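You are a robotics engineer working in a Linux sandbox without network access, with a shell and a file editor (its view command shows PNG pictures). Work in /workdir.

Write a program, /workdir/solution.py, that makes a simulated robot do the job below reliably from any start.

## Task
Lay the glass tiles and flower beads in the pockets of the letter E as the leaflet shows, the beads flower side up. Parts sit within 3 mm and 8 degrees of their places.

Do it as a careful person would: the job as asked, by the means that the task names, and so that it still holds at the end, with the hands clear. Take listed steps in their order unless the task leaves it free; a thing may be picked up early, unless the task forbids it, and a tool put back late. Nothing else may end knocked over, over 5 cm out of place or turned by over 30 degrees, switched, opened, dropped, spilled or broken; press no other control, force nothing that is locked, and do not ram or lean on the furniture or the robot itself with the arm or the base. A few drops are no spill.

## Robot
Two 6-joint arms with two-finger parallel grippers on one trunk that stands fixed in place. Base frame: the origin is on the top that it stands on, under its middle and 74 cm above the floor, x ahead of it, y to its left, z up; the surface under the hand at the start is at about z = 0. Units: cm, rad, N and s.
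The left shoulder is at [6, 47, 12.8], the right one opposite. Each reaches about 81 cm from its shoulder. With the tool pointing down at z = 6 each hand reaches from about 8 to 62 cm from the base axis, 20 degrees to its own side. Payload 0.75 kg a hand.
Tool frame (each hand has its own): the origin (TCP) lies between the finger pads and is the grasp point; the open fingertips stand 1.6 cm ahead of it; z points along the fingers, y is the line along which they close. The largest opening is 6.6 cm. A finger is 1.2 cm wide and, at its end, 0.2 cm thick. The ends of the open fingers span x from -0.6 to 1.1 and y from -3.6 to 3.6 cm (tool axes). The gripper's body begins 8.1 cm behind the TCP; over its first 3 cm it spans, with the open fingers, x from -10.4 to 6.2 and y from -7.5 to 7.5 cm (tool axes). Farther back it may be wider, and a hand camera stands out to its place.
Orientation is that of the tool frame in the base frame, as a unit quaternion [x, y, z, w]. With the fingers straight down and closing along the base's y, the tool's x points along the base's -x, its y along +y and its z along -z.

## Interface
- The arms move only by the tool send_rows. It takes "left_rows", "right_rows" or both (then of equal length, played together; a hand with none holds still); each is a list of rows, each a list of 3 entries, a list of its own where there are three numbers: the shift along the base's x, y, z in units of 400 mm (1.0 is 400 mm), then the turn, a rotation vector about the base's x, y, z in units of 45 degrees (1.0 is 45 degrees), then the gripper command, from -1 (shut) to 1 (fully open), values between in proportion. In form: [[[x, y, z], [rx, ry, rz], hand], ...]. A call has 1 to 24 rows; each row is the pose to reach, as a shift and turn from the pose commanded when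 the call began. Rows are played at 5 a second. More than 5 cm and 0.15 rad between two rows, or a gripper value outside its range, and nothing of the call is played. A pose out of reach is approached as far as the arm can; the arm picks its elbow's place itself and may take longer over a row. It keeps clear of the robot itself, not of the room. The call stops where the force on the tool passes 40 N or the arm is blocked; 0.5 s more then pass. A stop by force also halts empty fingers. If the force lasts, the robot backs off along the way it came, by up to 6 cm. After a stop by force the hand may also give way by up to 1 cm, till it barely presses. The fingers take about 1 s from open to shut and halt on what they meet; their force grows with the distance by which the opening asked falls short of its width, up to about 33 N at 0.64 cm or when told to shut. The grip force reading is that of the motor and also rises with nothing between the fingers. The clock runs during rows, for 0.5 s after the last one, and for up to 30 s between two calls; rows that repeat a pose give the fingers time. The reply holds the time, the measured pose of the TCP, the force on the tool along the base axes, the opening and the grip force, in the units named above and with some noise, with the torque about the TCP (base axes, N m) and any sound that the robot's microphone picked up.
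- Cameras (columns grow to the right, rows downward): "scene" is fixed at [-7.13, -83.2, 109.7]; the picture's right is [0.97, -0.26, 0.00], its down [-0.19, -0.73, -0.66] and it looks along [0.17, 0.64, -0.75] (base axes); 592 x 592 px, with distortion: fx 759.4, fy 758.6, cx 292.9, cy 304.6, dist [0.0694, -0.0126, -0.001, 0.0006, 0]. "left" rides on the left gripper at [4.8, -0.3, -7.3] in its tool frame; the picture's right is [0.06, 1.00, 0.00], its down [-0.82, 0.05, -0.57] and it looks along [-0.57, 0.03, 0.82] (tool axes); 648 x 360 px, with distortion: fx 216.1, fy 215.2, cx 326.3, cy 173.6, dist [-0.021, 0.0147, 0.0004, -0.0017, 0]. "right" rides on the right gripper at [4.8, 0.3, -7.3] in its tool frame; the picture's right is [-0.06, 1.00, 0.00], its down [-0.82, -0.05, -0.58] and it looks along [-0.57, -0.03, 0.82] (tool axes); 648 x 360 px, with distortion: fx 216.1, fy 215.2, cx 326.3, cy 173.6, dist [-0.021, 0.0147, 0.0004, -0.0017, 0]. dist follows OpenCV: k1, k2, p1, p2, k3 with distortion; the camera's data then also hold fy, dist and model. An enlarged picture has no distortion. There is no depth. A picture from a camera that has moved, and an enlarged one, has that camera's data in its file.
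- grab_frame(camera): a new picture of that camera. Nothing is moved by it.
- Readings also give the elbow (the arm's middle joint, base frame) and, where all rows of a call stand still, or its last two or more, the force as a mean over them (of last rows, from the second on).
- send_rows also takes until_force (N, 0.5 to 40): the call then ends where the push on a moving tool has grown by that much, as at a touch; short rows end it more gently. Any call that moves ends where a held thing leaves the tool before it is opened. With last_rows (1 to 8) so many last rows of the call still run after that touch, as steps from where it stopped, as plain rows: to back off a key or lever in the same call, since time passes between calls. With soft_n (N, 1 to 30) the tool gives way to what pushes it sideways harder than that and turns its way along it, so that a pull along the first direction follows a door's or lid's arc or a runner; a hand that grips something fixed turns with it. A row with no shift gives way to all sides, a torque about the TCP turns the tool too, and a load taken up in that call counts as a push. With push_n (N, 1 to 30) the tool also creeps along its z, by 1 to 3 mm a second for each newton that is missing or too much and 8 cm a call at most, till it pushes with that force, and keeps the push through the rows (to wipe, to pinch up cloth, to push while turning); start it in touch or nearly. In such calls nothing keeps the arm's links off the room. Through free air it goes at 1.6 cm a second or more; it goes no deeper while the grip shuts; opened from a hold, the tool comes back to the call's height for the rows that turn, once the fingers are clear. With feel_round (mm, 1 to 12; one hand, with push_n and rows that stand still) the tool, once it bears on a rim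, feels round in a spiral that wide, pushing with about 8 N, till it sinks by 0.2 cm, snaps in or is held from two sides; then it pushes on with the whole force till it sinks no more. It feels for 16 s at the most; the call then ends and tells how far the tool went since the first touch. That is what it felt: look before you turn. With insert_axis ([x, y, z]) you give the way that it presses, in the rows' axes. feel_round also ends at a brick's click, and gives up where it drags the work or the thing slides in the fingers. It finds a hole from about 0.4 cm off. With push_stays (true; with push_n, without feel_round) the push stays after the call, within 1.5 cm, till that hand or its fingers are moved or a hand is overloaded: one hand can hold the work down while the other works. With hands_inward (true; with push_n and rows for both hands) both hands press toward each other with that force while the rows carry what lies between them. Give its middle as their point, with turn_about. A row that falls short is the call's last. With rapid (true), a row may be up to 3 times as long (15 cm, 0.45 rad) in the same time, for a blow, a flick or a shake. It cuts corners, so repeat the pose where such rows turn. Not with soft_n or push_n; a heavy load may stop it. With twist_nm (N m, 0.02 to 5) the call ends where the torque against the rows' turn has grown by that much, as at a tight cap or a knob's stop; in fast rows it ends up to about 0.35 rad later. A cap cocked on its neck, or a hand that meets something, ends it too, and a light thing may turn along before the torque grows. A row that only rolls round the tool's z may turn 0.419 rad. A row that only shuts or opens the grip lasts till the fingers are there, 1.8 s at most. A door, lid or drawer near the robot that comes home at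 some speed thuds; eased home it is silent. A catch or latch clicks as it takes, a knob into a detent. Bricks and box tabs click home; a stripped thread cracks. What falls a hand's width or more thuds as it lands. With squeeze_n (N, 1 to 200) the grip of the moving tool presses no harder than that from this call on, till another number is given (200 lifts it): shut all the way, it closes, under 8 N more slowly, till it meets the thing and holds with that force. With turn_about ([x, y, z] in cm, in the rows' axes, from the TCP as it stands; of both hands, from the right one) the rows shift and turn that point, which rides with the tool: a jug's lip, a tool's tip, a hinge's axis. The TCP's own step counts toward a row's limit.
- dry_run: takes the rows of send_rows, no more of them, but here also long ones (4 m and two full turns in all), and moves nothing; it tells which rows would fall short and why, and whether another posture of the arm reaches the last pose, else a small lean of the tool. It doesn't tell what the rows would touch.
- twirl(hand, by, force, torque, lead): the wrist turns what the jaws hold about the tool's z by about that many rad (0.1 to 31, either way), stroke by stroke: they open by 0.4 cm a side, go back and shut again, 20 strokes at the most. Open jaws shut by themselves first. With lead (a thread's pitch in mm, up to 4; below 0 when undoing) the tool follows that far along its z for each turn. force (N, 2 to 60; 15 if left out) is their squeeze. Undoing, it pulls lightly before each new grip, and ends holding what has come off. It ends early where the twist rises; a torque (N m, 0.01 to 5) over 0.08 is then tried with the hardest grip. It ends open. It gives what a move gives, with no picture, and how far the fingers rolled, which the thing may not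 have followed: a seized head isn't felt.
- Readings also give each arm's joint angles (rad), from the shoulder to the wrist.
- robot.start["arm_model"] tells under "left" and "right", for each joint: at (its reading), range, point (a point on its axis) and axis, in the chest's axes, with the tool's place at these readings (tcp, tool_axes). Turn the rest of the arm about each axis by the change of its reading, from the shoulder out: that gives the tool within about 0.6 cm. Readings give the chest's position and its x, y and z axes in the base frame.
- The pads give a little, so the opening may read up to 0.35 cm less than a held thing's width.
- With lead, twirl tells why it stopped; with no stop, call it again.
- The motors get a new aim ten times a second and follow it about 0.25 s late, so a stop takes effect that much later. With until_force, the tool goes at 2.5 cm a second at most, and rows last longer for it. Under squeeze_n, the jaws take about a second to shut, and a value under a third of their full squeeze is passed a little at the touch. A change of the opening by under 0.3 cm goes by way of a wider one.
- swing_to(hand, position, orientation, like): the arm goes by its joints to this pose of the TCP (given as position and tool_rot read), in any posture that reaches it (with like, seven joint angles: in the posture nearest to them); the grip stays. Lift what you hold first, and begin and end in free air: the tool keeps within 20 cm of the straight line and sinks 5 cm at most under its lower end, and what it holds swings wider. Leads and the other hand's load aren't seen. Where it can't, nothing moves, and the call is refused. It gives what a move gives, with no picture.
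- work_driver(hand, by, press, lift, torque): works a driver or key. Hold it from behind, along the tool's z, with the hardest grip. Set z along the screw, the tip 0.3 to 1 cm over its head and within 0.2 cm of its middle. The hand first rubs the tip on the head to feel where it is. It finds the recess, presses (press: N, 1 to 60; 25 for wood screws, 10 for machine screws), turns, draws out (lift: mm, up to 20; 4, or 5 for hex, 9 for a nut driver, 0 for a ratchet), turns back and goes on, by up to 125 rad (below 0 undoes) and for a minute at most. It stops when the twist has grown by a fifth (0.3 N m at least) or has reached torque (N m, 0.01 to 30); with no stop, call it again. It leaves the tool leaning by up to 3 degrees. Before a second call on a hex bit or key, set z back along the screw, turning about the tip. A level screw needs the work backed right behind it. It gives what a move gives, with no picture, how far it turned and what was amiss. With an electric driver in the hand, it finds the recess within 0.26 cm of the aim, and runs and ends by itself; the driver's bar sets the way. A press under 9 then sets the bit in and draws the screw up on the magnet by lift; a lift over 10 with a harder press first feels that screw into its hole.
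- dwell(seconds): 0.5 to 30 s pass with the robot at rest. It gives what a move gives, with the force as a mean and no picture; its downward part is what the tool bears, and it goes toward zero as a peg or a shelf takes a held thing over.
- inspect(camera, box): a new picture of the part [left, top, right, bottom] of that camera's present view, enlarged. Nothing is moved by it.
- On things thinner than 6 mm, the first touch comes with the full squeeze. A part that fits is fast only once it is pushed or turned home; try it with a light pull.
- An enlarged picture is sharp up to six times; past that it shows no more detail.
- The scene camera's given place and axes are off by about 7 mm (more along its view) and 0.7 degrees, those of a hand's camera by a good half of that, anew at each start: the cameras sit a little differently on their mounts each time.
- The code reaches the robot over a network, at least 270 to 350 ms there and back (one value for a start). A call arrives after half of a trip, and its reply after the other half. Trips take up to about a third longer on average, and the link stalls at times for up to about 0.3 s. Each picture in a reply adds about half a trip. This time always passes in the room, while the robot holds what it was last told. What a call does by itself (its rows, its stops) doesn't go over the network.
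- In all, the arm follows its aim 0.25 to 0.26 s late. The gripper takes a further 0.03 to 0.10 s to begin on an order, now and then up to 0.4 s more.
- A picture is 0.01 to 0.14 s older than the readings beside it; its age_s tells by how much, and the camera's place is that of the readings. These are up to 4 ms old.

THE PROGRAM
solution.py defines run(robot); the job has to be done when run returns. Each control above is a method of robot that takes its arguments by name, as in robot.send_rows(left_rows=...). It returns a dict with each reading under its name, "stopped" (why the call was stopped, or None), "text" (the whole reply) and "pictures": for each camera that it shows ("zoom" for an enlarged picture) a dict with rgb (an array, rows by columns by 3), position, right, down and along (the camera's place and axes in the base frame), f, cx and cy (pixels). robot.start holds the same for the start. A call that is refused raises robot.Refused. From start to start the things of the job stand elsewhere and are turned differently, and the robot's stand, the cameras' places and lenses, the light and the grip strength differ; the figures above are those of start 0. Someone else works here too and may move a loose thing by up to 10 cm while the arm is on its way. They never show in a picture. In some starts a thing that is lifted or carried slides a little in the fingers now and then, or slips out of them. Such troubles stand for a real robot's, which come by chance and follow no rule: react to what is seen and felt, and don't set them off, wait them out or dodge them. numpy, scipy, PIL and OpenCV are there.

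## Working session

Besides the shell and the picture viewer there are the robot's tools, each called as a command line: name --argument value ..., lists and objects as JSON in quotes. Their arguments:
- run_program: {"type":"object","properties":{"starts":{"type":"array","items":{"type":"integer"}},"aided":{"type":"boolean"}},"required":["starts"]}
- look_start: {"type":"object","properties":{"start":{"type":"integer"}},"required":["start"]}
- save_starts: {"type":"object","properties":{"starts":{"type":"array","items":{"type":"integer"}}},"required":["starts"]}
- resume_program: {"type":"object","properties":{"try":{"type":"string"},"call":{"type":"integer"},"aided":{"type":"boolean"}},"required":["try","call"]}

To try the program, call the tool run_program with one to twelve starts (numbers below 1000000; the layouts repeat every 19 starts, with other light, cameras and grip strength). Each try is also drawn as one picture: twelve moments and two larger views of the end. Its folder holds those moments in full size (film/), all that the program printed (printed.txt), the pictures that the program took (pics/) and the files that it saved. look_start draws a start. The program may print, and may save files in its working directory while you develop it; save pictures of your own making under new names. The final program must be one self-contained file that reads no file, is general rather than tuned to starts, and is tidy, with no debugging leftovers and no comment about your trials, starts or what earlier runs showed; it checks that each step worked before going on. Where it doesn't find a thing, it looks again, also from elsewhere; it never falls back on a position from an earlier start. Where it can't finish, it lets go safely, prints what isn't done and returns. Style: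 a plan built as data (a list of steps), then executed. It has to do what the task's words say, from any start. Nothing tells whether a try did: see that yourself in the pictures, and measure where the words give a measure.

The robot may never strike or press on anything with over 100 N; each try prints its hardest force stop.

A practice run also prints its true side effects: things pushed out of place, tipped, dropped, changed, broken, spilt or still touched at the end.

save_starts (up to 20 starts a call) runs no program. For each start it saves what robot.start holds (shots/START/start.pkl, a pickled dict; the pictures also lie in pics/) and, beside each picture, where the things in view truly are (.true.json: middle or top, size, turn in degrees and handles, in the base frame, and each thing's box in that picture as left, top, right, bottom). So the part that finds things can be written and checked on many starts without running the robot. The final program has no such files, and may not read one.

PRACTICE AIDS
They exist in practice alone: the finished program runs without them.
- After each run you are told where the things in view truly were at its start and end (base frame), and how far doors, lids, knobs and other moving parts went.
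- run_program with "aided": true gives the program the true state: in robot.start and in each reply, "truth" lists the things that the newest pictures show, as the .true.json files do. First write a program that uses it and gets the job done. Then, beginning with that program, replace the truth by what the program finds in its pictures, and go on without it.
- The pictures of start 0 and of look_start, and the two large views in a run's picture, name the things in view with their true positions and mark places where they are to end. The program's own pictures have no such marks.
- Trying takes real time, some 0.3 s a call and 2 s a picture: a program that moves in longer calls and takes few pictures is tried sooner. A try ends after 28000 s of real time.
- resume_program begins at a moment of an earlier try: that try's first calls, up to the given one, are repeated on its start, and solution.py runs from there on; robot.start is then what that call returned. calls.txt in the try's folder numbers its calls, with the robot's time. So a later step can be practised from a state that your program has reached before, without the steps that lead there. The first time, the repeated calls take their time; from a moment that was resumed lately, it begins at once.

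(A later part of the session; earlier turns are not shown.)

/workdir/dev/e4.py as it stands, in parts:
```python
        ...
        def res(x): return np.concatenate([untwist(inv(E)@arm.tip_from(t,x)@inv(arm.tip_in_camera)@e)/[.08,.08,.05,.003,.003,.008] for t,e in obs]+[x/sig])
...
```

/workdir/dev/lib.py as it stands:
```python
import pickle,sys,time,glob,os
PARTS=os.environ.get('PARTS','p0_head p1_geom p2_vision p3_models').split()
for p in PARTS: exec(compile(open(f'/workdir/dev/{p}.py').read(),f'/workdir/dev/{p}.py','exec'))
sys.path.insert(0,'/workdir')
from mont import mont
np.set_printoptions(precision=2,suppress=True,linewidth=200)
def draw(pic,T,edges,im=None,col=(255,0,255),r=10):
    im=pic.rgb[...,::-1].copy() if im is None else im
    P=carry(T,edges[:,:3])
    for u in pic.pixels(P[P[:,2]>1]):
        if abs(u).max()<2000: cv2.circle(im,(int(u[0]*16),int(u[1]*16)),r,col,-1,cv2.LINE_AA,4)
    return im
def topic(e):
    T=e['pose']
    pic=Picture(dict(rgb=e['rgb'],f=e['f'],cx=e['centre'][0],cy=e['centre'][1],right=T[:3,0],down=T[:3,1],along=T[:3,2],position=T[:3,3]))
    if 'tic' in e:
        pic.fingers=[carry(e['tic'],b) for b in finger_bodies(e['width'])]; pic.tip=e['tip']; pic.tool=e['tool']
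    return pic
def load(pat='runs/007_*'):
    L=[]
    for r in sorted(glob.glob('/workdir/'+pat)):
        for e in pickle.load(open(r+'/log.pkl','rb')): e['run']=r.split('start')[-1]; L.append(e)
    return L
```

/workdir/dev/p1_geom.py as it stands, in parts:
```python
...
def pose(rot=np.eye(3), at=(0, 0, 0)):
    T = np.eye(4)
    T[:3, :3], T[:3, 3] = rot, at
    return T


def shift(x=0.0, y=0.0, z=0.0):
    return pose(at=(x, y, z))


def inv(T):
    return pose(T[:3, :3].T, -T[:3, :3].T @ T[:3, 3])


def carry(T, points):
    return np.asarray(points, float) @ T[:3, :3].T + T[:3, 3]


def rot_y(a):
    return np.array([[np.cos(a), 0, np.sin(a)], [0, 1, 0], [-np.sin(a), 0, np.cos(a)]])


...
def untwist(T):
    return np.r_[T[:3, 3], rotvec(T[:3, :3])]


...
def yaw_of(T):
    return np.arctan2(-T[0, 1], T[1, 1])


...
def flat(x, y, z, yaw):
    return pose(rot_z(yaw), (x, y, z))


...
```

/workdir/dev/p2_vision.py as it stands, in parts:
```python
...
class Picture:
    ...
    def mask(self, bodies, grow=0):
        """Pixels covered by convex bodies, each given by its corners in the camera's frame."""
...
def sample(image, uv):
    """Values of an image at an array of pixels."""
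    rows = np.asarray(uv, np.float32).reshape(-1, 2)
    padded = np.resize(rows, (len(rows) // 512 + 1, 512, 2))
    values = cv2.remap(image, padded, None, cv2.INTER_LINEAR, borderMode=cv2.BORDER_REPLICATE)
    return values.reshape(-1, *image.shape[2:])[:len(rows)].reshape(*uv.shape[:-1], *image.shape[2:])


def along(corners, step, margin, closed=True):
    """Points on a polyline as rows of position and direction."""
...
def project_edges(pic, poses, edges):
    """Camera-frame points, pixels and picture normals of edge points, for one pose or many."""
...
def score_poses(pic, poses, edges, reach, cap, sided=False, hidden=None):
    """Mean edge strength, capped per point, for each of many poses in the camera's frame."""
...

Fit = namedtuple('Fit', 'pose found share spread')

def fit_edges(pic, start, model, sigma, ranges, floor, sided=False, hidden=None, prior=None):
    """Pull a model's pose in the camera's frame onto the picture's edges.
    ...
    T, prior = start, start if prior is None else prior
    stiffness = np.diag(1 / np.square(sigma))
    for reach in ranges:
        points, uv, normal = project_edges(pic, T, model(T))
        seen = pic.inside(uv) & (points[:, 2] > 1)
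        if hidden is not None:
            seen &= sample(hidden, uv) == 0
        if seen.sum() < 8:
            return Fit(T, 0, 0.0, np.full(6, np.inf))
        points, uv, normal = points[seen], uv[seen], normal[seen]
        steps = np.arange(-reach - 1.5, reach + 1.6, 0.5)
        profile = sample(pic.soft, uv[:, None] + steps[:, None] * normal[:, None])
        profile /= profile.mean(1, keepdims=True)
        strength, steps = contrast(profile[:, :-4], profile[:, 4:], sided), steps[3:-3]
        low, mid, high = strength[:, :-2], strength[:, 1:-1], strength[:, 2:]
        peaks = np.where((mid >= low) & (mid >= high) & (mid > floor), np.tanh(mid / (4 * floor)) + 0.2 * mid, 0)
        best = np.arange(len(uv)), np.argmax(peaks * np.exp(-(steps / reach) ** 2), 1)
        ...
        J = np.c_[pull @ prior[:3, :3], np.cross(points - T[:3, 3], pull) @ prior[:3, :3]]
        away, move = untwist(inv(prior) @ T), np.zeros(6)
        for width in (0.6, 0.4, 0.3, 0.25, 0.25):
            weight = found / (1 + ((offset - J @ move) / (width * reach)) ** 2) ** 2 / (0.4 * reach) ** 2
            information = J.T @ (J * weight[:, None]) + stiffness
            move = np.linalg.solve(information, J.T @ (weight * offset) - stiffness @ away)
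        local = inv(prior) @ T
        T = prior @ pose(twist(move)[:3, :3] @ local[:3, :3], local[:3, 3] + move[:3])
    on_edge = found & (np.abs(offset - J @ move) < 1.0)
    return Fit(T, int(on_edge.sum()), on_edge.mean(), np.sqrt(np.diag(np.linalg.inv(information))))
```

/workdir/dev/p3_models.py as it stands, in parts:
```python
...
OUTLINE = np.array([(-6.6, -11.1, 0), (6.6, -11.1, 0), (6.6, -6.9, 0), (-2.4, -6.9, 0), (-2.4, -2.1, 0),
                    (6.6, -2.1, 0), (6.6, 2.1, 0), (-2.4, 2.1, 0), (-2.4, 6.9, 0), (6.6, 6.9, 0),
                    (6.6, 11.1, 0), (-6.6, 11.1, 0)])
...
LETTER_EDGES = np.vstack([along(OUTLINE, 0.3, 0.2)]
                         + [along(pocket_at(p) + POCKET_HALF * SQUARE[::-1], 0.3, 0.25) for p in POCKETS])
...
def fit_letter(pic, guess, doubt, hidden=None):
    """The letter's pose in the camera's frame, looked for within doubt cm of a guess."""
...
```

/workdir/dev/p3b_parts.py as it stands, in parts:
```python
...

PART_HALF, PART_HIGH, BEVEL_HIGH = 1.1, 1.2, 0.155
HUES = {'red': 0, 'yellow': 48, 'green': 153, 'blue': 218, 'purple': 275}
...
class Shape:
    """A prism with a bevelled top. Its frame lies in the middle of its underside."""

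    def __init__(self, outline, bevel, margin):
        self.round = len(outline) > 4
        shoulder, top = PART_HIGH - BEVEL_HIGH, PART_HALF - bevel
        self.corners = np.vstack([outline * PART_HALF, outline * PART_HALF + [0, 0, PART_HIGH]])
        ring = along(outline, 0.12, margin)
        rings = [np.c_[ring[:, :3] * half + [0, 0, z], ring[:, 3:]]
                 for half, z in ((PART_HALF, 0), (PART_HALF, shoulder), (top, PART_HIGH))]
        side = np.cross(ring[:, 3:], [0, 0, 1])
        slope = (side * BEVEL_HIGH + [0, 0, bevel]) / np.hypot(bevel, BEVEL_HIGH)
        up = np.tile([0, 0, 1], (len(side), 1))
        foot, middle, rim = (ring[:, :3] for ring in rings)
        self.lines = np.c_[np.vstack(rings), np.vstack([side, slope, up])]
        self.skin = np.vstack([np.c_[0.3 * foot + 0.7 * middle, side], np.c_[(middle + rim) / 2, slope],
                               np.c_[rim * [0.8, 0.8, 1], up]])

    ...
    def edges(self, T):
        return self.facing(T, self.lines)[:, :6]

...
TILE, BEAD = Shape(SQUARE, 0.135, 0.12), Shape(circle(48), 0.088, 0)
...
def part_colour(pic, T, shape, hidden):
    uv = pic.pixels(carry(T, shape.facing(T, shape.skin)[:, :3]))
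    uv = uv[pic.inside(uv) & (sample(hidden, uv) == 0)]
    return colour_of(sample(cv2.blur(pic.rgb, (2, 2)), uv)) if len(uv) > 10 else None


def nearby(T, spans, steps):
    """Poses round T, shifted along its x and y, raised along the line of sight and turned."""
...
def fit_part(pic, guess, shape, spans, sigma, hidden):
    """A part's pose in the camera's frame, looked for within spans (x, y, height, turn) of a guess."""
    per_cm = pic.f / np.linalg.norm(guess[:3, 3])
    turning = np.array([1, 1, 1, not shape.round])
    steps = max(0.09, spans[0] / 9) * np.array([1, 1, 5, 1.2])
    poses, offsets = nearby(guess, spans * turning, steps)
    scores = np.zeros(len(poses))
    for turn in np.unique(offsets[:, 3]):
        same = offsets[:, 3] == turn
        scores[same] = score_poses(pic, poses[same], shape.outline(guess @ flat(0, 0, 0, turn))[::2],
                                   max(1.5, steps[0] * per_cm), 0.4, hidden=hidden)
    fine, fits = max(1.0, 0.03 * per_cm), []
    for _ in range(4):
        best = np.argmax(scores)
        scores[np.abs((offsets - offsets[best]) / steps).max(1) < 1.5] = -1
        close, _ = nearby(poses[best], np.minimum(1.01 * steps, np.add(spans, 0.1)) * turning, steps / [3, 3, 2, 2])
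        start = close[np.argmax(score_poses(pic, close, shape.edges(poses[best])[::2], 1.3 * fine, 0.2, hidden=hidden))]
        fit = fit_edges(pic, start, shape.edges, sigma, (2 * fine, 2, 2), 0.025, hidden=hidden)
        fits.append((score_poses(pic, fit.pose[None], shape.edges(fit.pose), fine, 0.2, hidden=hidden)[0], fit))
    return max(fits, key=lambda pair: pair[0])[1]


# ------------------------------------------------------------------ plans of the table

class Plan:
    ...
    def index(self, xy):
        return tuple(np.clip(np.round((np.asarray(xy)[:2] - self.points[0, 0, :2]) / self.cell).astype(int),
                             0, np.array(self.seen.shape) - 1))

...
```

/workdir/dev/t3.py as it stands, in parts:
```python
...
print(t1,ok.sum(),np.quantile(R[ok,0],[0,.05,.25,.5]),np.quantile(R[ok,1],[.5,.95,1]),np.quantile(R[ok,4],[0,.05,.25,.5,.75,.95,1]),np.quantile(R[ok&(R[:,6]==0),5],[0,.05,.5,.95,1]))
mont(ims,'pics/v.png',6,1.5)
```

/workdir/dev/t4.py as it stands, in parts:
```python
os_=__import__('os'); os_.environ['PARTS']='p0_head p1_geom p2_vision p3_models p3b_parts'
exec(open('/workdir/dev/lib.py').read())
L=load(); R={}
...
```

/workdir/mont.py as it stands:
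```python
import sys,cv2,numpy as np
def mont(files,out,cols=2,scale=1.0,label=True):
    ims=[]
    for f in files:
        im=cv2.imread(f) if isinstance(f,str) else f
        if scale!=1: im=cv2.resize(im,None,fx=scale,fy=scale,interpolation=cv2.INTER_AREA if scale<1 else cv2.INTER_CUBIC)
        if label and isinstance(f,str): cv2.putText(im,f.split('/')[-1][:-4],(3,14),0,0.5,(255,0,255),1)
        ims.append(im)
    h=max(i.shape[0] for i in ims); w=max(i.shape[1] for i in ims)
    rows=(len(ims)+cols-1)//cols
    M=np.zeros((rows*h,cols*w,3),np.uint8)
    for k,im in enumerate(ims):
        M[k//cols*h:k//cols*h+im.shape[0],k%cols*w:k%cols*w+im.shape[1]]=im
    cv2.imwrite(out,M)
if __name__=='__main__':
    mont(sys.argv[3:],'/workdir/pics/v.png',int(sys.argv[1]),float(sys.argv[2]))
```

```bash
cd /workdir; python3 - <<'EOF'
s=open('dev/p2_vision.py').read()
s=s.replace("Fit = namedtuple('Fit', 'pose found share spread')","Fit = namedtuple('Fit', 'pose found share score')")
s=s.replace("return Fit(T, 0, 0.0, np.full(6, np.inf))","return Fit(T, 0, 0.0, 0.0)")
s=s.replace("""    on_edge = found & (np.abs(offset - J @ move) < 1.0)
    return Fit(T, int(on_edge.sum()), on_edge.mean(), np.sqrt(np.diag(np.linalg.inv(information))))
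""","""    miss = np.where(found, np.abs(offset - J @ move), np.inf)
    return Fit(T, int((miss < 1).sum()), np.mean(miss < 1), np.mean(np.exp(-miss ** 2) * np.tanh(mid[best] / (3 * floor))))
""")
open('dev/p2_vision.py','w').write(s)
s=open('dev/p3b_parts.py').read()
a=s.index("    fine, fits = max(1.0"); b=s.index('# ------------------------------------------------------------------ plans')
s=s[:a]+'''    fine, fits = max(1.0, 0.03 * per_cm), []
    for _ in range(3):
        best = np.argmax(scores)
        scores[np.abs((offsets - offsets[best]) / steps).max(1) < 1.5] = -1
        close, shifts = nearby(poses[best], np.minimum(1.01 * steps, np.add(spans, 0.01)) * turning, steps / [3, 3, 3, 2])
        marks = score_poses(pic, close, shape.edges(poses[best])[::2], 1.3 * fine, 0.2, hidden=hidden)
        for height in np.unique(shifts[:, 2]):
            start = close[np.argmax(np.where(shifts[:, 2] == height, marks, -1))]
            fits.append(fit_edges(pic, start, shape.edges, sigma, (2 * fine, 2, 2), 0.02, hidden=hidden))
    return max(fits, key=lambda fit: fit.score)


'''+s[b:]
open('dev/p3b_parts.py','w').write(s)
EOF
cat > dev/t5.py <<'EOF'
os_=__import__('os'); os_.environ['PARTS']='p0_head p1_geom p2_vision p3_models p3b_parts'
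exec(open('/workdir/dev/lib.py').read())
L=load(); ims=[]; rows=[]
for i,e in enumerate(L):
    if e['tag']!='low': continue
    out=[]
    g=L[i-3]; pic=topic(g); t=g['truth']; c=np.array(t['centre']); sh=BEAD if 'bead' in t['name'] else TILE
    G=inv(pic.pose)@flat(c[0],c[1],c[2]-.6,yaw_of(g['tip'])); hid=pic.mask(pic.fingers,3)
    f=fit_part(pic,G,sh,(1,1,.5,.1),[1,1,.5,.003,.003,1 if sh is TILE else 1e-4],hid)
    H=inv(g['tic'])@f.pose; pitch=np.arctan2(H[0,2],H[2,2]); G=g['tic']@pose(rot_y(pitch),H[:3,3]*[1,0,1])
    for g in L[i-2:i+1]:
        pic=topic(g); hid=pic.mask(pic.fingers,2); t0=time.time()
        f=fit_part(pic,G,sh,(.5,.1,.5,.0),[1,1,1,.005,.03,.02 if sh is TILE else 1e-4],hid)
        d=untwist(inv(G)@f.pose)*[1,1,1,57,57,57]; out.append(np.r_[f.share,d])
    out=np.array(out); rows.append(out)
    if out[:,0].min()<.65 or np.ptp(out[:,1:4],axis=0).max()>.1:
        print(e['run'],e['side'],part_colour(pic,f.pose,sh,hid),*out)
        ims.append(draw(pic,f.pose,sh.edges(f.pose),r=6)[60:330,200:450])
rows=np.array(rows); print(time.time()-t0,np.quantile(rows[...,0],[0,.1,.5],axis=0)); print('mean',rows[:,0].mean(0),'sd',rows[:,0].std(0)); print('low-held',(rows[:,2]-rows[:,0]).std(0)*10,'over-held',(rows[:,1]-rows[:,0]).std(0)*10,(rows[:,1]-rows[:,0]).mean(0)*10)
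if ims: mont(ims,'pics/v.png',4,1.5)
EOF
python3 dev/t5.py; python3 dev/t4.py
```

```text
1 left green [ 0.72  0.1   0.03 -0.16  0.01 -1.41 -0.45] [ 0.83  0.1   0.01 -0.16 -0.01 -1.46 -0.06] [ 0.58  0.1  -0.01 -0.17  0.04 -1.23 -0.25]
1 left green [ 0.8  -0.09  0.01  0.02  0.07  0.85 -0.33] [ 0.85  0.05 -0.01 -0.15  0.   -1.7   0.02] [ 0.87 -0.11  0.    0.06  0.04  1.2  -0.5 ]
1 right blue [ 0.81  0.09  0.03 -0.07 -0.06 -1.27 -0.  ] [ 0.89  0.12  0.01 -0.23 -0.1  -0.41 -0.  ] [ 0.85  0.13  0.01 -0.2  -0.14 -0.81 -0.  ]
1 right green [ 0.85 -0.03  0.01  0.02 -0.07 -0.77  0.81] [ 0.91 -0.03  0.02 -0.02 -0.04 -0.65  0.7 ] [ 0.86 -0.    0.03 -0.1  -0.04 -0.44  0.76]
12 left green [ 0.79  0.07  0.   -0.11  0.06 -1.94 -0.44] [ 0.91  0.07  0.01 -0.14  0.   -1.62 -0.29] [ 0.84  0.01  0.01  0.04  0.   -2.05 -0.39]
12 left yellow [ 0.85  0.08  0.   -0.15  0.05 -1.73 -0.24] [ 0.87  0.07  0.02 -0.17  0.02 -1.38 -0.33] [ 0.89  0.    0.01 -0.05  0.03 -0.12 -0.18]
12 right green [ 0.82  0.05  0.    0.   -0.01 -2.05 -0.05] [ 0.87  0.07  0.   -0.14 -0.   -1.22 -0.3 ] [ 0.84  0.09 -0.02 -0.12  0.03 -1.72 -0.12]
12 right green [ 0.83  0.01  0.    0.04  0.02 -1.73 -0.07] [ 0.66  0.05  0.   -0.14  0.   -0.85 -0.08] [ 0.83 -0.06 -0.    0.01 -0.    1.27 -0.17]
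15 left white [ 0.73  0.1   0.   -0.16  0.07 -1.63 -0.1 ] [ 0.87  0.11 -0.01 -0.24  0.01 -1.07 -0.12] [ 0.75  0.08  0.   -0.13  0.06 -1.62 -0.1 ]
15 right white [ 0.95 -0.08  0.07  0.41 -0.   -3.76  0.17] [ 0.92  0.09 -0.02 -0.05  0.   -1.57  0.21] [ 0.85  0.13 -0.02 -0.09 -0.01 -1.86  0.15]
15 right green [ 0.73  0.1  -0.01 -0.14 -0.03 -1.99  0.22] [ 0.92  0.11 -0.01 -0.22 -0.02 -0.97  0.41] [ 0.98  0.01 -0.01 -0.08 -0.08  0.62  0.47]
15 right green [ 0.81  0.11 -0.01 -0.1  -0.05 -2.    0.38] [ 0.91  0.13 -0.01 -0.23 -0.02 -0.8   0.36] [ 1.    0.   -0.01 -0.03 -0.07  1.    0.51]
17 left red [ 0.8  -0.04 -0.04  0.05 -0.01  0.2   0.  ] [ 0.81  0.03 -0.02 -0.08  0.07 -1.14 -0.  ] [ 0.77  0.06 -0.02 -0.11  0.1  -1.29 -0.  ]
17 left yellow [ 0.81  0.06  0.    0.07  0.02 -2.07 -0.55] [ 0.83  0.11  0.02 -0.14  0.01 -1.4  -0.53] [ 0.92  0.09  0.   -0.07  0.05 -1.55 -0.42]
17 left yellow [ 0.97  0.09  0.02 -0.1   0.   -1.94  0.26] [ 0.71  0.11  0.01 -0.2   0.   -1.15  0.1 ] [ 0.85  0.1   0.   -0.12  0.01 -1.69  0.4 ]
17 right blue [ 0.9   0.03  0.    0.    0.06 -1.81  0.  ] [ 0.98 -0.01 -0.01  0.07 -0.02 -1.33 -0.  ] [ 0.88  0.08  0.01 -0.14  0.02 -1.05  0.  ]
17 right white [ 0.82  0.05  0.01 -0.03 -0.03 -2.13 -0.04] [ 0.92  0.07 -0.   -0.13 -0.01 -1.49 -0.12] [ 0.76 -0.18 -0.03  0.23 -0.01  2.26  0.06]
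17 right green [ 0.8   0.    0.   -0.01 -0.01  0.56 -0.25] [ 0.91  0.15 -0.02 -0.24 -0.   -1.17 -0.  ] [ 0.74  0.14 -0.02 -0.18  0.01 -1.47 -0.01]
30 left blue [ 0.91  0.14  0.01 -0.1   0.13 -1.53 -0.  ] [ 0.92  0.14 -0.   -0.13  0.06 -1.1   0.  ] [ 0.89  0.1  -0.    0.02  0.13 -1.7   0.  ]
30 left green [ 0.77  0.19  0.01 -0.18  0.   -1.94  0.8 ] [ 0.94  0.18  0.01 -0.22 -0.01 -1.29  0.71] [0.85 0.02 0.01 0.02 0.01 0.79 0.73]
30 left green [ 0.82 -0.01  0.01  0.    0.05  0.   -0.08] [ 0.94  0.12  0.01 -0.19  0.02 -1.61 -0.12] [ 0.88  0.12  0.   -0.15  0.04 -1.95 -0.01]
30 right blue [ 0.8   0.01  0.04  0.03 -0.09 -1.64  0.  ] [ 0.88  0.05  0.02 -0.1  -0.09 -1.15 -0.  ] [ 0.86  0.02  0.04  0.02 -0.1  -1.63 -0.  ]
30 right yellow [ 0.96  0.16  0.01 -0.14 -0.03 -1.61  0.34] [ 0.91  0.18 -0.03 -0.24  0.   -1.26  0.23] [ 0.87  0.15  0.01 -0.12 -0.02 -1.62  0.2 ]
4 left red [ 0.91 -0.01  0.   -0.05  0.02 -1.12  0.  ] [ 0.83  0.02  0.   -0.19  0.01 -0.38 -0.  ] [ 0.88  0.02  0.01 -0.17 -0.01 -0.79  0.  ]
4 right green [ 0.8   0.01  0.01  0.05 -0.02 -2.07  0.42] [ 0.87  0.02  0.   -0.09 -0.02 -0.89  0.32] [ 0.89 -0.1   0.01  0.07 -0.03  1.56  0.39]
4 right green [ 0.8   0.03  0.02  0.01 -0.05 -2.2   0.28] [ 0.84  0.07  0.   -0.15 -0.02 -1.56  0.27] [ 0.89  0.07 -0.   -0.14 -0.01 -1.65  0.3 ]
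4 right yellow [ 0.84  0.08  0.01  0.04  0.02 -2.12 -0.25] [ 0.93  0.07  0.01  0.01 -0.01 -1.35 -0.12] [ 0.77  0.12  0.02 -0.08 -0.03 -1.52 -0.28]
5 left white [ 0.7   0.12  0.   -0.13  0.05 -2.05 -0.12] [ 0.84  0.14 -0.01 -0.22 -0.   -1.32 -0.05] [ 0.87  0.11  0.   -0.1   0.02 -1.78  0.03]
5 left white [ 0.77  0.1  -0.   -0.16  0.06 -1.69 -0.73] [ 0.86  0.07  0.01 -0.11  0.03 -1.48 -0.89] [ 0.79  0.04  0.    0.    0.02 -2.05 -0.77]
5 right yellow [ 0.97  0.06  0.   -0.13 -0.02 -1.8   0.29] [ 0.88  0.05 -0.   -0.13 -0.01 -1.14  0.1 ] [ 0.86 -0.08  0.05  0.34 -0.01 -2.22  0.1 ]
9 left green [ 0.66  0.11  0.02 -0.16  0.03 -1.77 -0.26] [ 0.81  0.09 -0.01 -0.18  0.02 -0.96 -0.02] [ 0.95  0.04  0.   -0.01  0.01 -1.71 -0.15]
9 left white [ 0.94  0.08  0.01 -0.15 -0.   -1.58 -0.21] [ 0.92  0.03 -0.   -0.05  0.02 -1.57 -0.21] [ 0.7   0.1  -0.01 -0.21  0.02 -1.26 -0.07]
9 right yellow [ 0.71  0.09 -0.02 -0.16  0.02 -1.49 -0.45] [ 0.96  0.   -0.01  0.03  0.02 -1.39 -0.51] [ 0.82  0.05 -0.   -0.07  0.   -1.4  -0.34]
9 right green [ 0.84  0.05 -0.01  0.04  0.01 -2.06 -0.13] [ 0.79  0.08 -0.02 -0.1  -0.   -1.28 -0.13] [ 0.8   0.1   0.   -0.11  0.01 -1.72 -0.13]
0.05096864700317383 [[0.66 0.66 0.58]
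 [0.73 0.81 0.76]
 [0.82 0.88 0.86]]
mean [ 0.83  0.06  0.01 -0.06  0.01 -1.53 -0.01] sd [0.08 0.06 0.02 0.11 0.05 0.8  0.3 ]
low-held [ 1.07  0.76  0.19  1.46  0.33 13.38  1.02] over-held [ 0.99  0.53  0.17  1.07  0.34 10.01  1.31] [ 0.42  0.12 -0.07 -0.68 -0.09  4.37 -0.08]
share [array([0.5 , 0.62, 0.78]), array([0.56, 0.78, 0.88]), array([0.75, 0.8 , 0.85])]
first-down mean [-0.01  0.03 -0.02] sd [0.09 0.06 0.13]
pre-down [ 0.01  0.02 -0.02] [0.05 0.04 0.06] [0.13 0.15 0.13]
down [ 0.08 -0.06  0.01] [0.21 0.17 0.1 ]
```

View /workdir/pics/v.png

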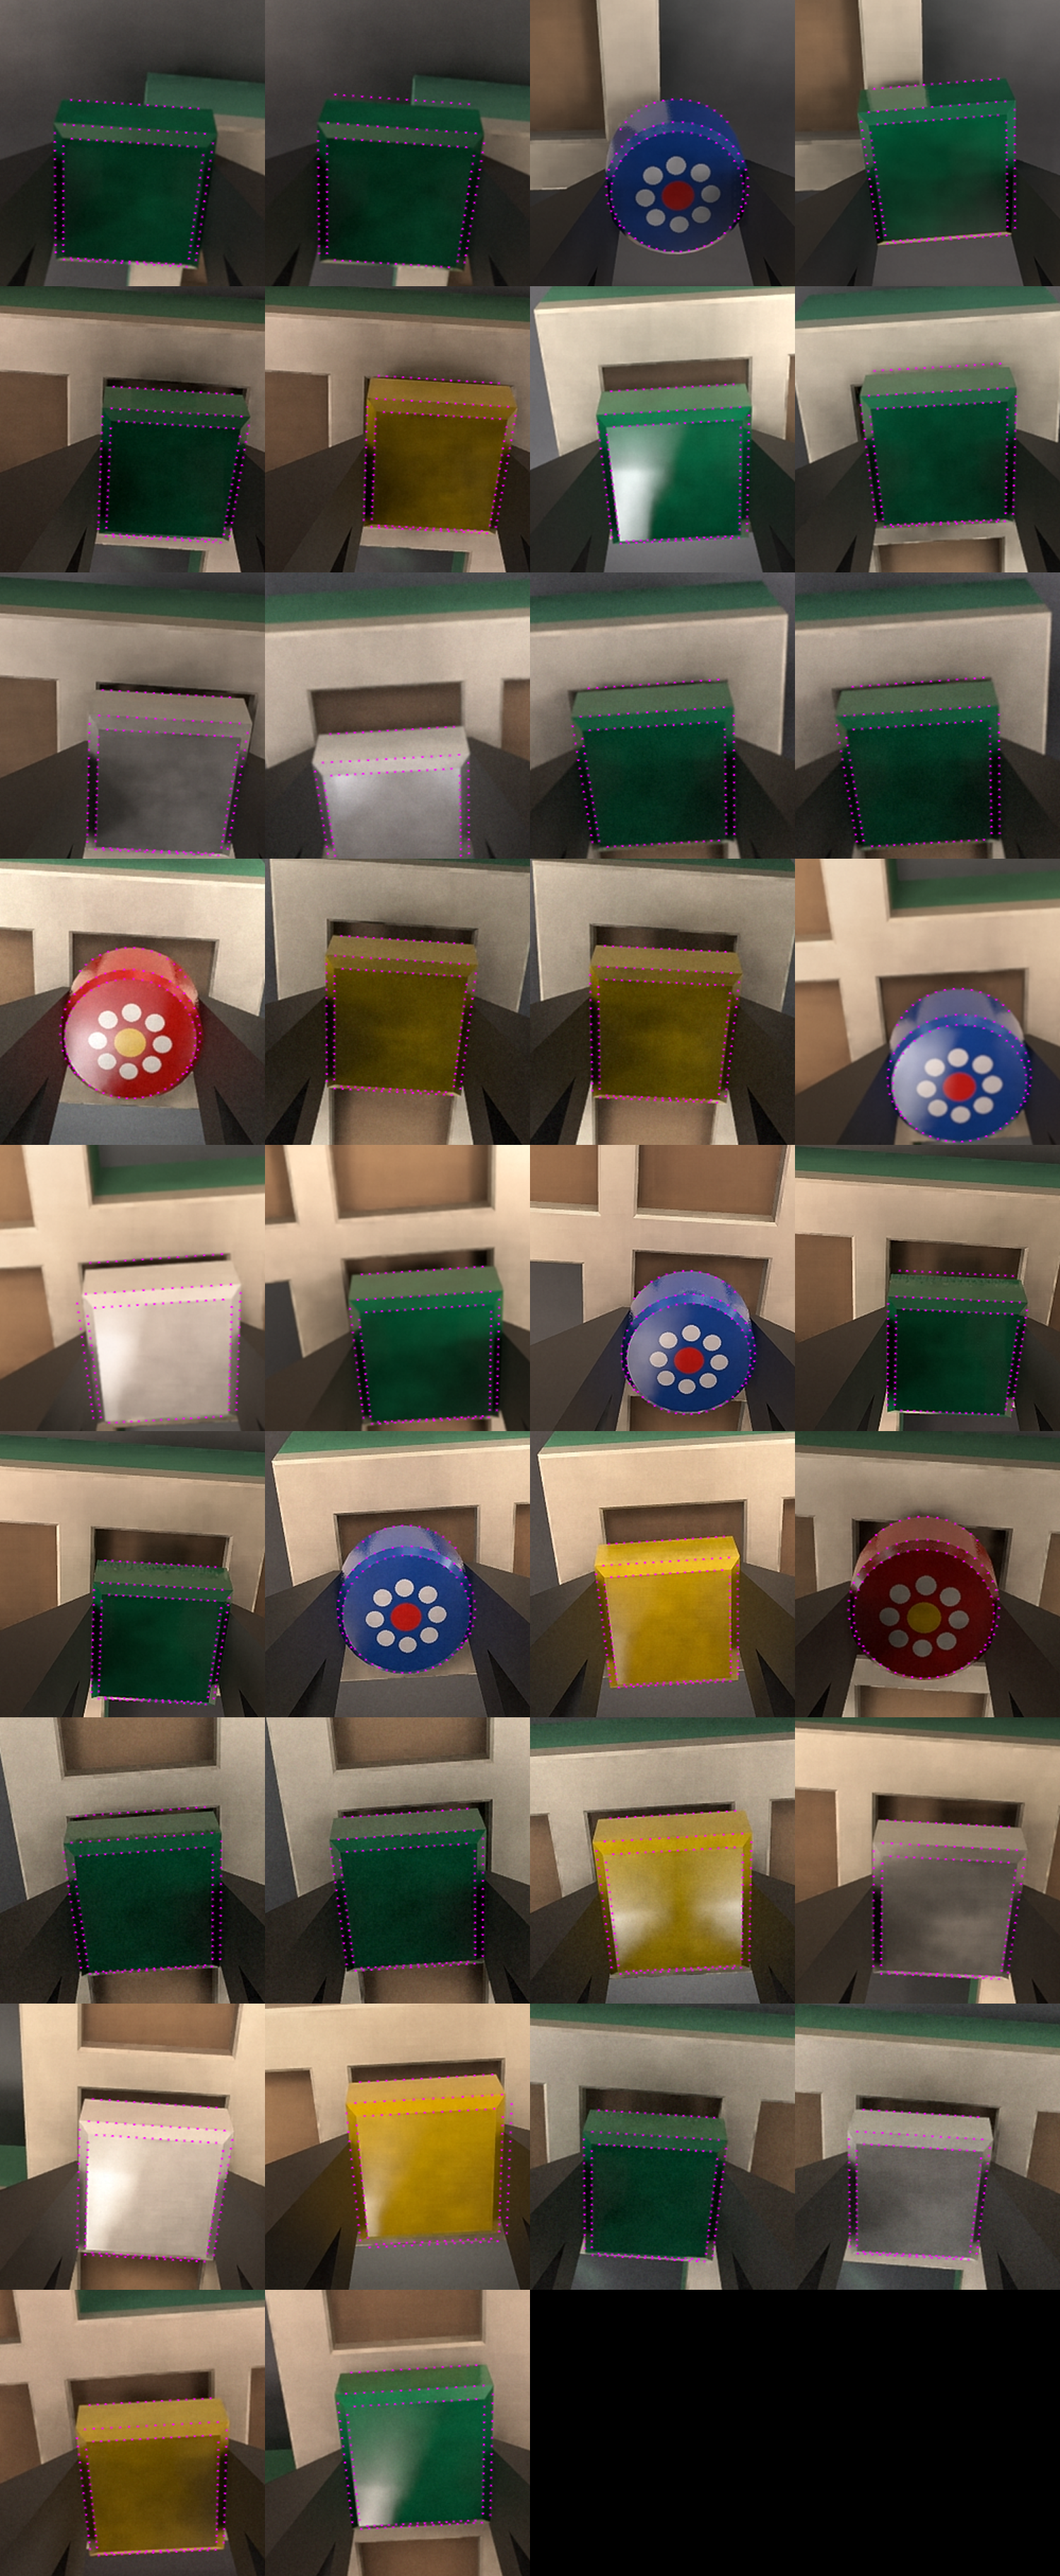

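```bash
cd /workdir; cat > dev/t6.py <<'EOF'
os_=__import__('os'); os_.environ['PARTS']='p0_head p1_geom p2_vision p3_models p3b_parts'
exec(open('/workdir/dev/lib.py').read())
L=load(); D=[]
for e in L:
    if e['tag'] not in ('pre','down'): continue
    pic=topic(e); t=e['truth']; c=np.array(t['centre']); sh=BEAD if 'bead' in t['name'] else TILE
    G=inv(pic.pose)@flat(c[0],c[1],c[2]-.6,yaw_of(e['tip'])); hid=pic.mask(pic.fingers,3)
    f=fit_part(pic,G,sh,(1,1,.5,.1),[1,1,.5,.003,.003,1 if sh is TILE else 1e-4],hid)
    if f.share<.5: continue
    g=fit_edges(pic,f.pose,sh.edges,[1,1,1,.1,.1,1 if sh is TILE else 1e-4],(3,2,2,2,2),.02,hidden=hid)
    D.append((pic,f.pose,hid,sh,e['tag'],untwist(inv(f.pose)@g.pose)*[1,1,1,57,57,57]))
for sh in (TILE,BEAD):
  for tag in ('pre','down'):
    A=np.array([d[5] for d in D if d[3] is sh and d[4]==tag]); print(sh.round,tag,np.median(A,0),A.std(0))
# mean edge profile across the part along x (near->far), on the top plane, and along y
for name,axis in (('x',0),('y',1)):
  P=[]
  for pic,T,hid,sh,tag,_ in D:
    if sh is not TILE or tag!='down': continue
    lines=sh.lines.reshape(3,-1,9); res=[]
    for k in range(3):
      for sgn in (-1,1):
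        ed=lines[k][lines[0][:,6+axis]*sgn>.9][:,:6]
        _,uv,n=project_edges(pic,T,ed); st=np.arange(-8,8.1,.5)
        pr=sample(pic.soft,uv[:,None]+st[:,None]*n[:,None]).mean(0); pr/=pr.mean(0)
        res.append(np.sqrt(((pr[2:]-pr[:-2])**2).mean(1)))
    P.append(res)
  P=np.median(P,0)
  for r,l in zip(P,['foot-','foot+','shld-','shld+','top-','top+']): print(name,l,(r*100).round().astype(int))
EOF
python3 dev/t6.py
```

```text
False pre [ 0.04 -0.   -0.04 -0.05 -1.17 -0.02] [0.03 0.01 0.05 0.74 0.73 0.13]
False down [-0.01 -0.    0.   -0.01  0.33 -0.01] [0.03 0.01 0.02 0.43 0.87 0.11]
True pre [ 0.03 -0.   -0.02  0.03 -0.94 -0.  ] [0.01 0.01 0.01 0.62 0.32 0.  ]
True down [ 0.04  0.01 -0.02  0.19 -1.23 -0.  ] [0.01 0.02 0.03 0.62 0.23 0.  ]
x foot- [1 1 1 1 1 2 4 6 8 9 9 8 7 5 4 4 3 3 3 3 2 2 2 1 1 1 1 1 1 1 1]
x foot+ [0 0 0 0 0 0 0 0 0 0 0 1 0 0 1 0 0 0 1 0 0 1 1 0 0 0 0 0 0 0 0]
x shld- [ 0  0  0  0  0  0  0  0  1  1  2  3  5  7 10 11 10  8  5  3  2  1  1  0  0  0  0  0  0  0  0]
x shld+ [ 0  0  0  0  1  1  2  3  5  7 10 12 11 12 11 11 10  9  7  5  3  2  1  1  0  0  0  0  0  0  0]
x top- [0 1 1 0 0 0 0 1 1 1 1 2 2 5 7 8 7 4 2 1 1 1 0 0 0 0 0 0 0 0 0]
x top+ [ 0  0  0  0  0  0  0  1  1  1  2  4  7 10 12 14 14 14 12 11  9  7  5  3  2  1  1  1  0  0  0]
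y foot- [ 0  0  0  0  0  1  1  1  1  1  1  2  3  3  4  3  2  2  2  2  2  2  2  4  5  7 10 10 10  9 11]
y foot+ [0 0 0 0 0 0 0 0 0 0 0 0 1 1 1 2 2 4 5 6 5 4 4 3 3 3 3 3 5 4 6]
y shld- [ 8  7  5  3  2  2  1  1  1  2  3  5  8 11 15 18 17 13 10  6  4  2  1  1  1  1  1  1  1  1  1]
y shld+ [10 10  8  4  3  2  2  1  1  2  3  4  8 11 13 14 14 12  9  6  3  2  1  1  1  1  1  1  1  1  1]
y top- [ 0  0  0  0  0  0  1  1  1  1  2  3  5  8  9  9  7  5  3  2  1  1  1  2  4  6  9 15 18 20 17]
y top+ [ 0  0  0  0  0  0  0  1  1  1  2  4  6  9 12 10  7  5  3  2  1  1  1  1  3  5  8 12 14 16 16]
```

```bash
cd /workdir; sed -i 's/for half, z in ((PART_HALF, 0), (PART_HALF, shoulder)/for half, z in ((PART_HALF, BEVEL_HIGH), (PART_HALF, shoulder)/' dev/p3b_parts.py; python3 dev/t6.py | head -10;  python3 dev/t4.py; python3 dev/t5.py | tail -22
```

```text
False pre [-0.01 -0.    0.   -0.05  0.28  0.  ] [0.01 0.01 0.02 0.45 0.32 0.08]
False down [-0.01 -0.    0.01 -0.13  0.51 -0.02] [0.01 0.01 0.01 0.35 0.32 0.1 ]
True pre [-0.02 -0.01  0.01 -0.1   0.74 -0.  ] [0.01 0.01 0.02 0.55 0.36 0.  ]
True down [-0.03 -0.    0.03 -0.26  1.02 -0.  ] [0.02 0.01 0.05 0.64 0.12 0.  ]
x foot- [0 0 0 0 0 1 1 1 1 1 1 2 4 6 7 9 9 9 8 6 5 4 4 3 3 3 2 2 2 2 1]
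x foot+ [0 1 1 1 1 0 0 0 1 1 1 0 0 0 0 0 0 0 0 0 0 0 0 0 0 0 0 0 0 0 0]
x shld- [ 0  0  0  0  0  0  0  0  1  1  2  4  6  8 10 11 10  8  5  3  2  1  1  0  0  0  0  0  0  0  0]
x shld+ [ 0  0  0  0  1  1  2  3  5  7  9 12 11 12 12 11 10  9  7  5  3  2  1  1  0  0  0  0  0  0  0]
x top- [1 1 0 0 0 0 0 1 1 1 1 2 3 5 7 8 6 4 1 1 1 1 0 0 0 0 0 0 0 0 0]
x top+ [ 0  0  0  0  0  0  0  1  1  1  2  4  7 10 12 14 14 14 12 11  9  7  5  4  2  1  1  1  0  0  0]
share [array([0.5 , 0.62, 0.78]), array([0.68, 0.81, 0.89]), array([0.82, 0.84, 0.91])]
first-down mean [-0.    0.04 -0.03] sd [0.09 0.06 0.13]
pre-down [ 0.01  0.01 -0.  ] [0.05 0.04 0.04] [0.14 0.16 0.13]
down [ 0.07 -0.06  0.02] [0.21 0.17 0.09]
1 right blue [ 0.84 -0.01  0.02  0.04 -0.05  0.92  0.  ] [ 0.92  0.02  0.01 -0.1  -0.1   1.45  0.  ] [ 0.88  0.02  0.02 -0.07 -0.13  1.09  0.  ]
17 right blue [ 0.98 -0.01  0.   -0.07  0.07  1.16 -0.  ] [ 0.97 -0.01 -0.01 -0.11 -0.02  1.74 -0.  ] [ 0.92 -0.04  0.   -0.01  0.06  1.31  0.  ]
17 right white [ 0.95 -0.08  0.03  0.13 -0.04  0.08 -0.  ] [ 0.95 -0.07  0.01  0.06  0.    0.54 -0.17] [ 0.87 -0.16 -0.05  0.37 -0.02 -0.32 -0.01]
30 right blue [ 0.83 -0.09  0.04  0.2  -0.08  0.38 -0.  ] [ 0.92 -0.05  0.03  0.02 -0.09  0.8   0.  ] [ 0.82 -0.05  0.05  0.11 -0.05  0.22  0.  ]
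4 left white [ 0.84 -0.06  0.02  0.14  0.01 -0.    0.1 ] [ 0.99 -0.03  0.    0.03  0.01  0.44  0.04] [ 0.95 -0.01  0.01  0.01  0.07  0.62  0.  ]
5 left white [ 0.81 -0.    0.    0.04  0.01  0.29 -0.  ] [ 0.96  0.02 -0.01 -0.09  0.01  0.94  0.02] [ 0.8   0.    0.01 -0.    0.05  0.61 -0.  ]
0.049109458923339844 [[0.76 0.79 0.74]
 [0.83 0.83 0.81]
 [0.88 0.94 0.88]]
mean [ 0.9  -0.02  0.01  0.    0.01  0.55 -0.  ] sd [0.06 0.03 0.01 0.06 0.05 0.39 0.3 ]
low-held [0.58 0.23 0.14 0.56 0.41 3.74 0.68] over-held [0.76 0.17 0.08 0.5  0.37 3.12 1.03] [ 0.27 -0.01 -0.03 -0.41 -0.14  3.99 -0.04]
```

```bash
cd /workdir; python3 - <<'EOF'
s=open('dev/p3b_parts.py').read()
s=s.replace("PART_HALF, PART_HIGH, BEVEL_HIGH = 1.1, 1.2, 0.155","PART_HALF, PART_HIGH = 1.1, 1.2")
s=s.replace("shoulder, top = PART_HIGH - BEVEL_HIGH, PART_HALF - bevel","shoulder, top = PART_HIGH - bevel, PART_HALF - bevel")
s=s.replace("(PART_HALF, BEVEL_HIGH)","(PART_HALF, bevel)")
s=s.replace("slope = (side * BEVEL_HIGH + [0, 0, bevel]) / np.hypot(bevel, BEVEL_HIGH)","slope = (side + [0, 0, 1]) / np.sqrt(2)")
s=s.replace("A prism with a bevelled top.","A prism with bevelled edges.")
open('dev/p3b_parts.py','w').write(s)
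EOF
python3 dev/t6.py | head -4;  python3 dev/t4.py; python3 dev/t5.py | tail -10
```

```text
False pre [ 0.    0.   -0.    0.06  0.03  0.01] [0.01 0.01 0.01 0.46 0.3  0.08]
False down [-0.   -0.    0.   -0.01  0.06  0.  ] [0.01 0.01 0.   0.31 0.27 0.05]
True pre [ 0.    0.    0.01  0.21 -0.63  0.  ] [0.   0.01 0.01 0.9  0.24 0.  ]
True down [ 0.    0.    0.    0.05 -0.06 -0.  ] [0.   0.01 0.01 0.56 0.44 0.  ]
share [array([0.5 , 0.6 , 0.78]), array([0.67, 0.82, 0.92]), array([0.75, 0.78, 0.89])]
first-down mean [-0.01  0.04 -0.04] sd [0.09 0.06 0.09]
pre-down [ 0.01  0.01 -0.02] [0.05 0.04 0.02] [0.14 0.16 0.07]
down [ 0.08 -0.06 -0.01] [0.2  0.17 0.1 ]
15 right green [ 0.8   0.01 -0.01 -0.01 -0.01 -0.36  0.31] [ 0.98  0.01 -0.01 -0.12 -0.02  1.05  0.48] [ 0.9   0.   -0.01 -0.02 -0.    0.13  0.42]
15 right green [ 0.83  0.01 -0.02  0.03 -0.02 -0.26  0.53] [ 0.96  0.03 -0.02 -0.1  -0.02  1.15  0.46] [ 0.87  0.02 -0.01 -0.02 -0.05  0.45  0.49]
17 right blue [ 0.7  -0.01  0.    0.01  0.07 -0.61 -0.  ] [ 0.92  0.03 -0.   -0.16 -0.02  0.09 -0.  ] [ 0.86 -0.    0.   -0.02 -0.07 -0.55  0.  ]
17 right white [ 0.83 -0.02  0.01  0.   -0.05  0.12 -0.05] [ 0.88 -0.03  0.   -0.01 -0.01  0.19 -0.2 ] [ 0.76 -0.15  0.06  0.36 -0.05 -0.79 -0.07]
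9 right yellow [ 0.78 -0.01 -0.   -0.02 -0.    0.48 -0.53] [ 0.95  0.   -0.01 -0.15  0.02  1.61 -0.6 ] [ 0.98 -0.04 -0.    0.   -0.    0.7  -0.55]
0.046248435974121094 [[0.62 0.7  0.66]
 [0.7  0.79 0.73]
 [0.85 0.87 0.86]]
mean [ 0.84  0.    0.   -0.01  0.   -0.08  0.  ] sd [0.09 0.03 0.01 0.03 0.06 0.42 0.29]
low-held [1.02 0.19 0.08 0.55 0.34 3.33 0.65] over-held [1.15 0.13 0.04 0.44 0.45 4.19 1.03] [ 0.35 -0.   -0.03 -0.43 -0.03  4.74 -0.18]
```

```bash
cd /workdir; cat > dev/t7.py <<'EOF'
os_=__import__('os'); os_.environ['PARTS']='p0_head p1_geom p2_vision p3_models p3b_parts'
exec(open('/workdir/dev/lib.py').read())
import json
L=load(); ds=np.arange(0,1.01,.05); A=[];B=[]; ims=[]
n0=len(along(OUTLINE,.3,.2))
for e in L:
    if e['tag']!='over' or e['run']=='1': continue
    t=[t for t in json.load(open(f'shots/{int(e["run"])%19}/pics/000_scene.true.json'))['things'] if 'letter' in t['name']][0]
    E=flat(*t['centre'][:2],2.5,np.radians(t['yaw'])); pic=topic(e)
    hid=pic.mask(pic.fingers+[carry(e['tic']@pose(rot_y(np.pi),(0,0,.5)),TILE.corners*[1.5,1,1])],3)
    f=fit_letter(pic,inv(pic.pose)@E,1.5,hid); T=f.pose
    out=np.cross(LETTER_EDGES[:,3:],[0,0,1]); v=inv(T)[:3,3]-LETTER_EDGES[:,:3]; face=(v*out).sum(1)/np.linalg.norm(v,axis=1)>.3
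    idx=np.arange(len(face))
    for R,m in ((A,face&(idx<n0)),(B,face&(idx>=n0))):
        if m.sum()>10: R.append(score_poses(pic,np.array([T@shift(z=-d) for d in ds]),LETTER_EDGES[m],1,.5,True,hid))
    print(e['run'],f.found,round(f.share,2),untwist(inv(E)@pic.pose@T)*[1,1,1,57,57,57]) if len(A)%4==0 else 0
    ims.append(pic.rgb[...,::-1])
print(ds); print(np.mean(A,0)); print(np.mean(B,0))
mont(ims[::10],'pics/v.png',2,1.2)
EOF
python3 dev/t7.py
```

```text
12 128 0.81 [-0.22  0.01 -0.02 -0.05 -0.33 -0.07]
15 166 0.88 [-0.01  0.07  0.   -0.11 -0.01  0.03]
17 120 0.72 [ 0.12 -0.02  0.02  0.06  0.15  0.15]
17 148 0.94 [-0.01  0.01 -0.05 -0.17 -0.19  0.01]
30 149 0.81 [-0.05 -0.03  0.01  0.18 -0.26  0.06]
4 203 0.84 [ 0.03  0.06 -0.01 -0.07  0.07  0.05]
4 220 0.84 [-0.01  0.02 -0.01  0.06 -0.09 -0.09]
5 100 0.99 [-0.04 -0.01 -0.02  0.01 -0.22 -0.1 ]
9 140 0.72 [-0.02  0.11  0.   -0.04 -0.05 -0.01]
[0.   0.05 0.1  0.15 0.2  0.25 0.3  0.35 0.4  0.45 0.5  0.55 0.6  0.65 0.7  0.75 0.8  0.85 0.9  0.95 1.  ]
[0.29 0.31 0.28 0.21 0.15 0.13 0.12 0.12 0.13 0.16 0.21 0.23 0.21 0.17 0.14 0.13 0.13 0.13 0.13 0.13 0.13]
[0.31 0.35 0.36 0.31 0.25 0.2  0.15 0.11 0.07 0.05 0.05 0.05 0.05 0.05 0.05 0.05 0.05 0.06 0.06 0.06 0.07]
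```

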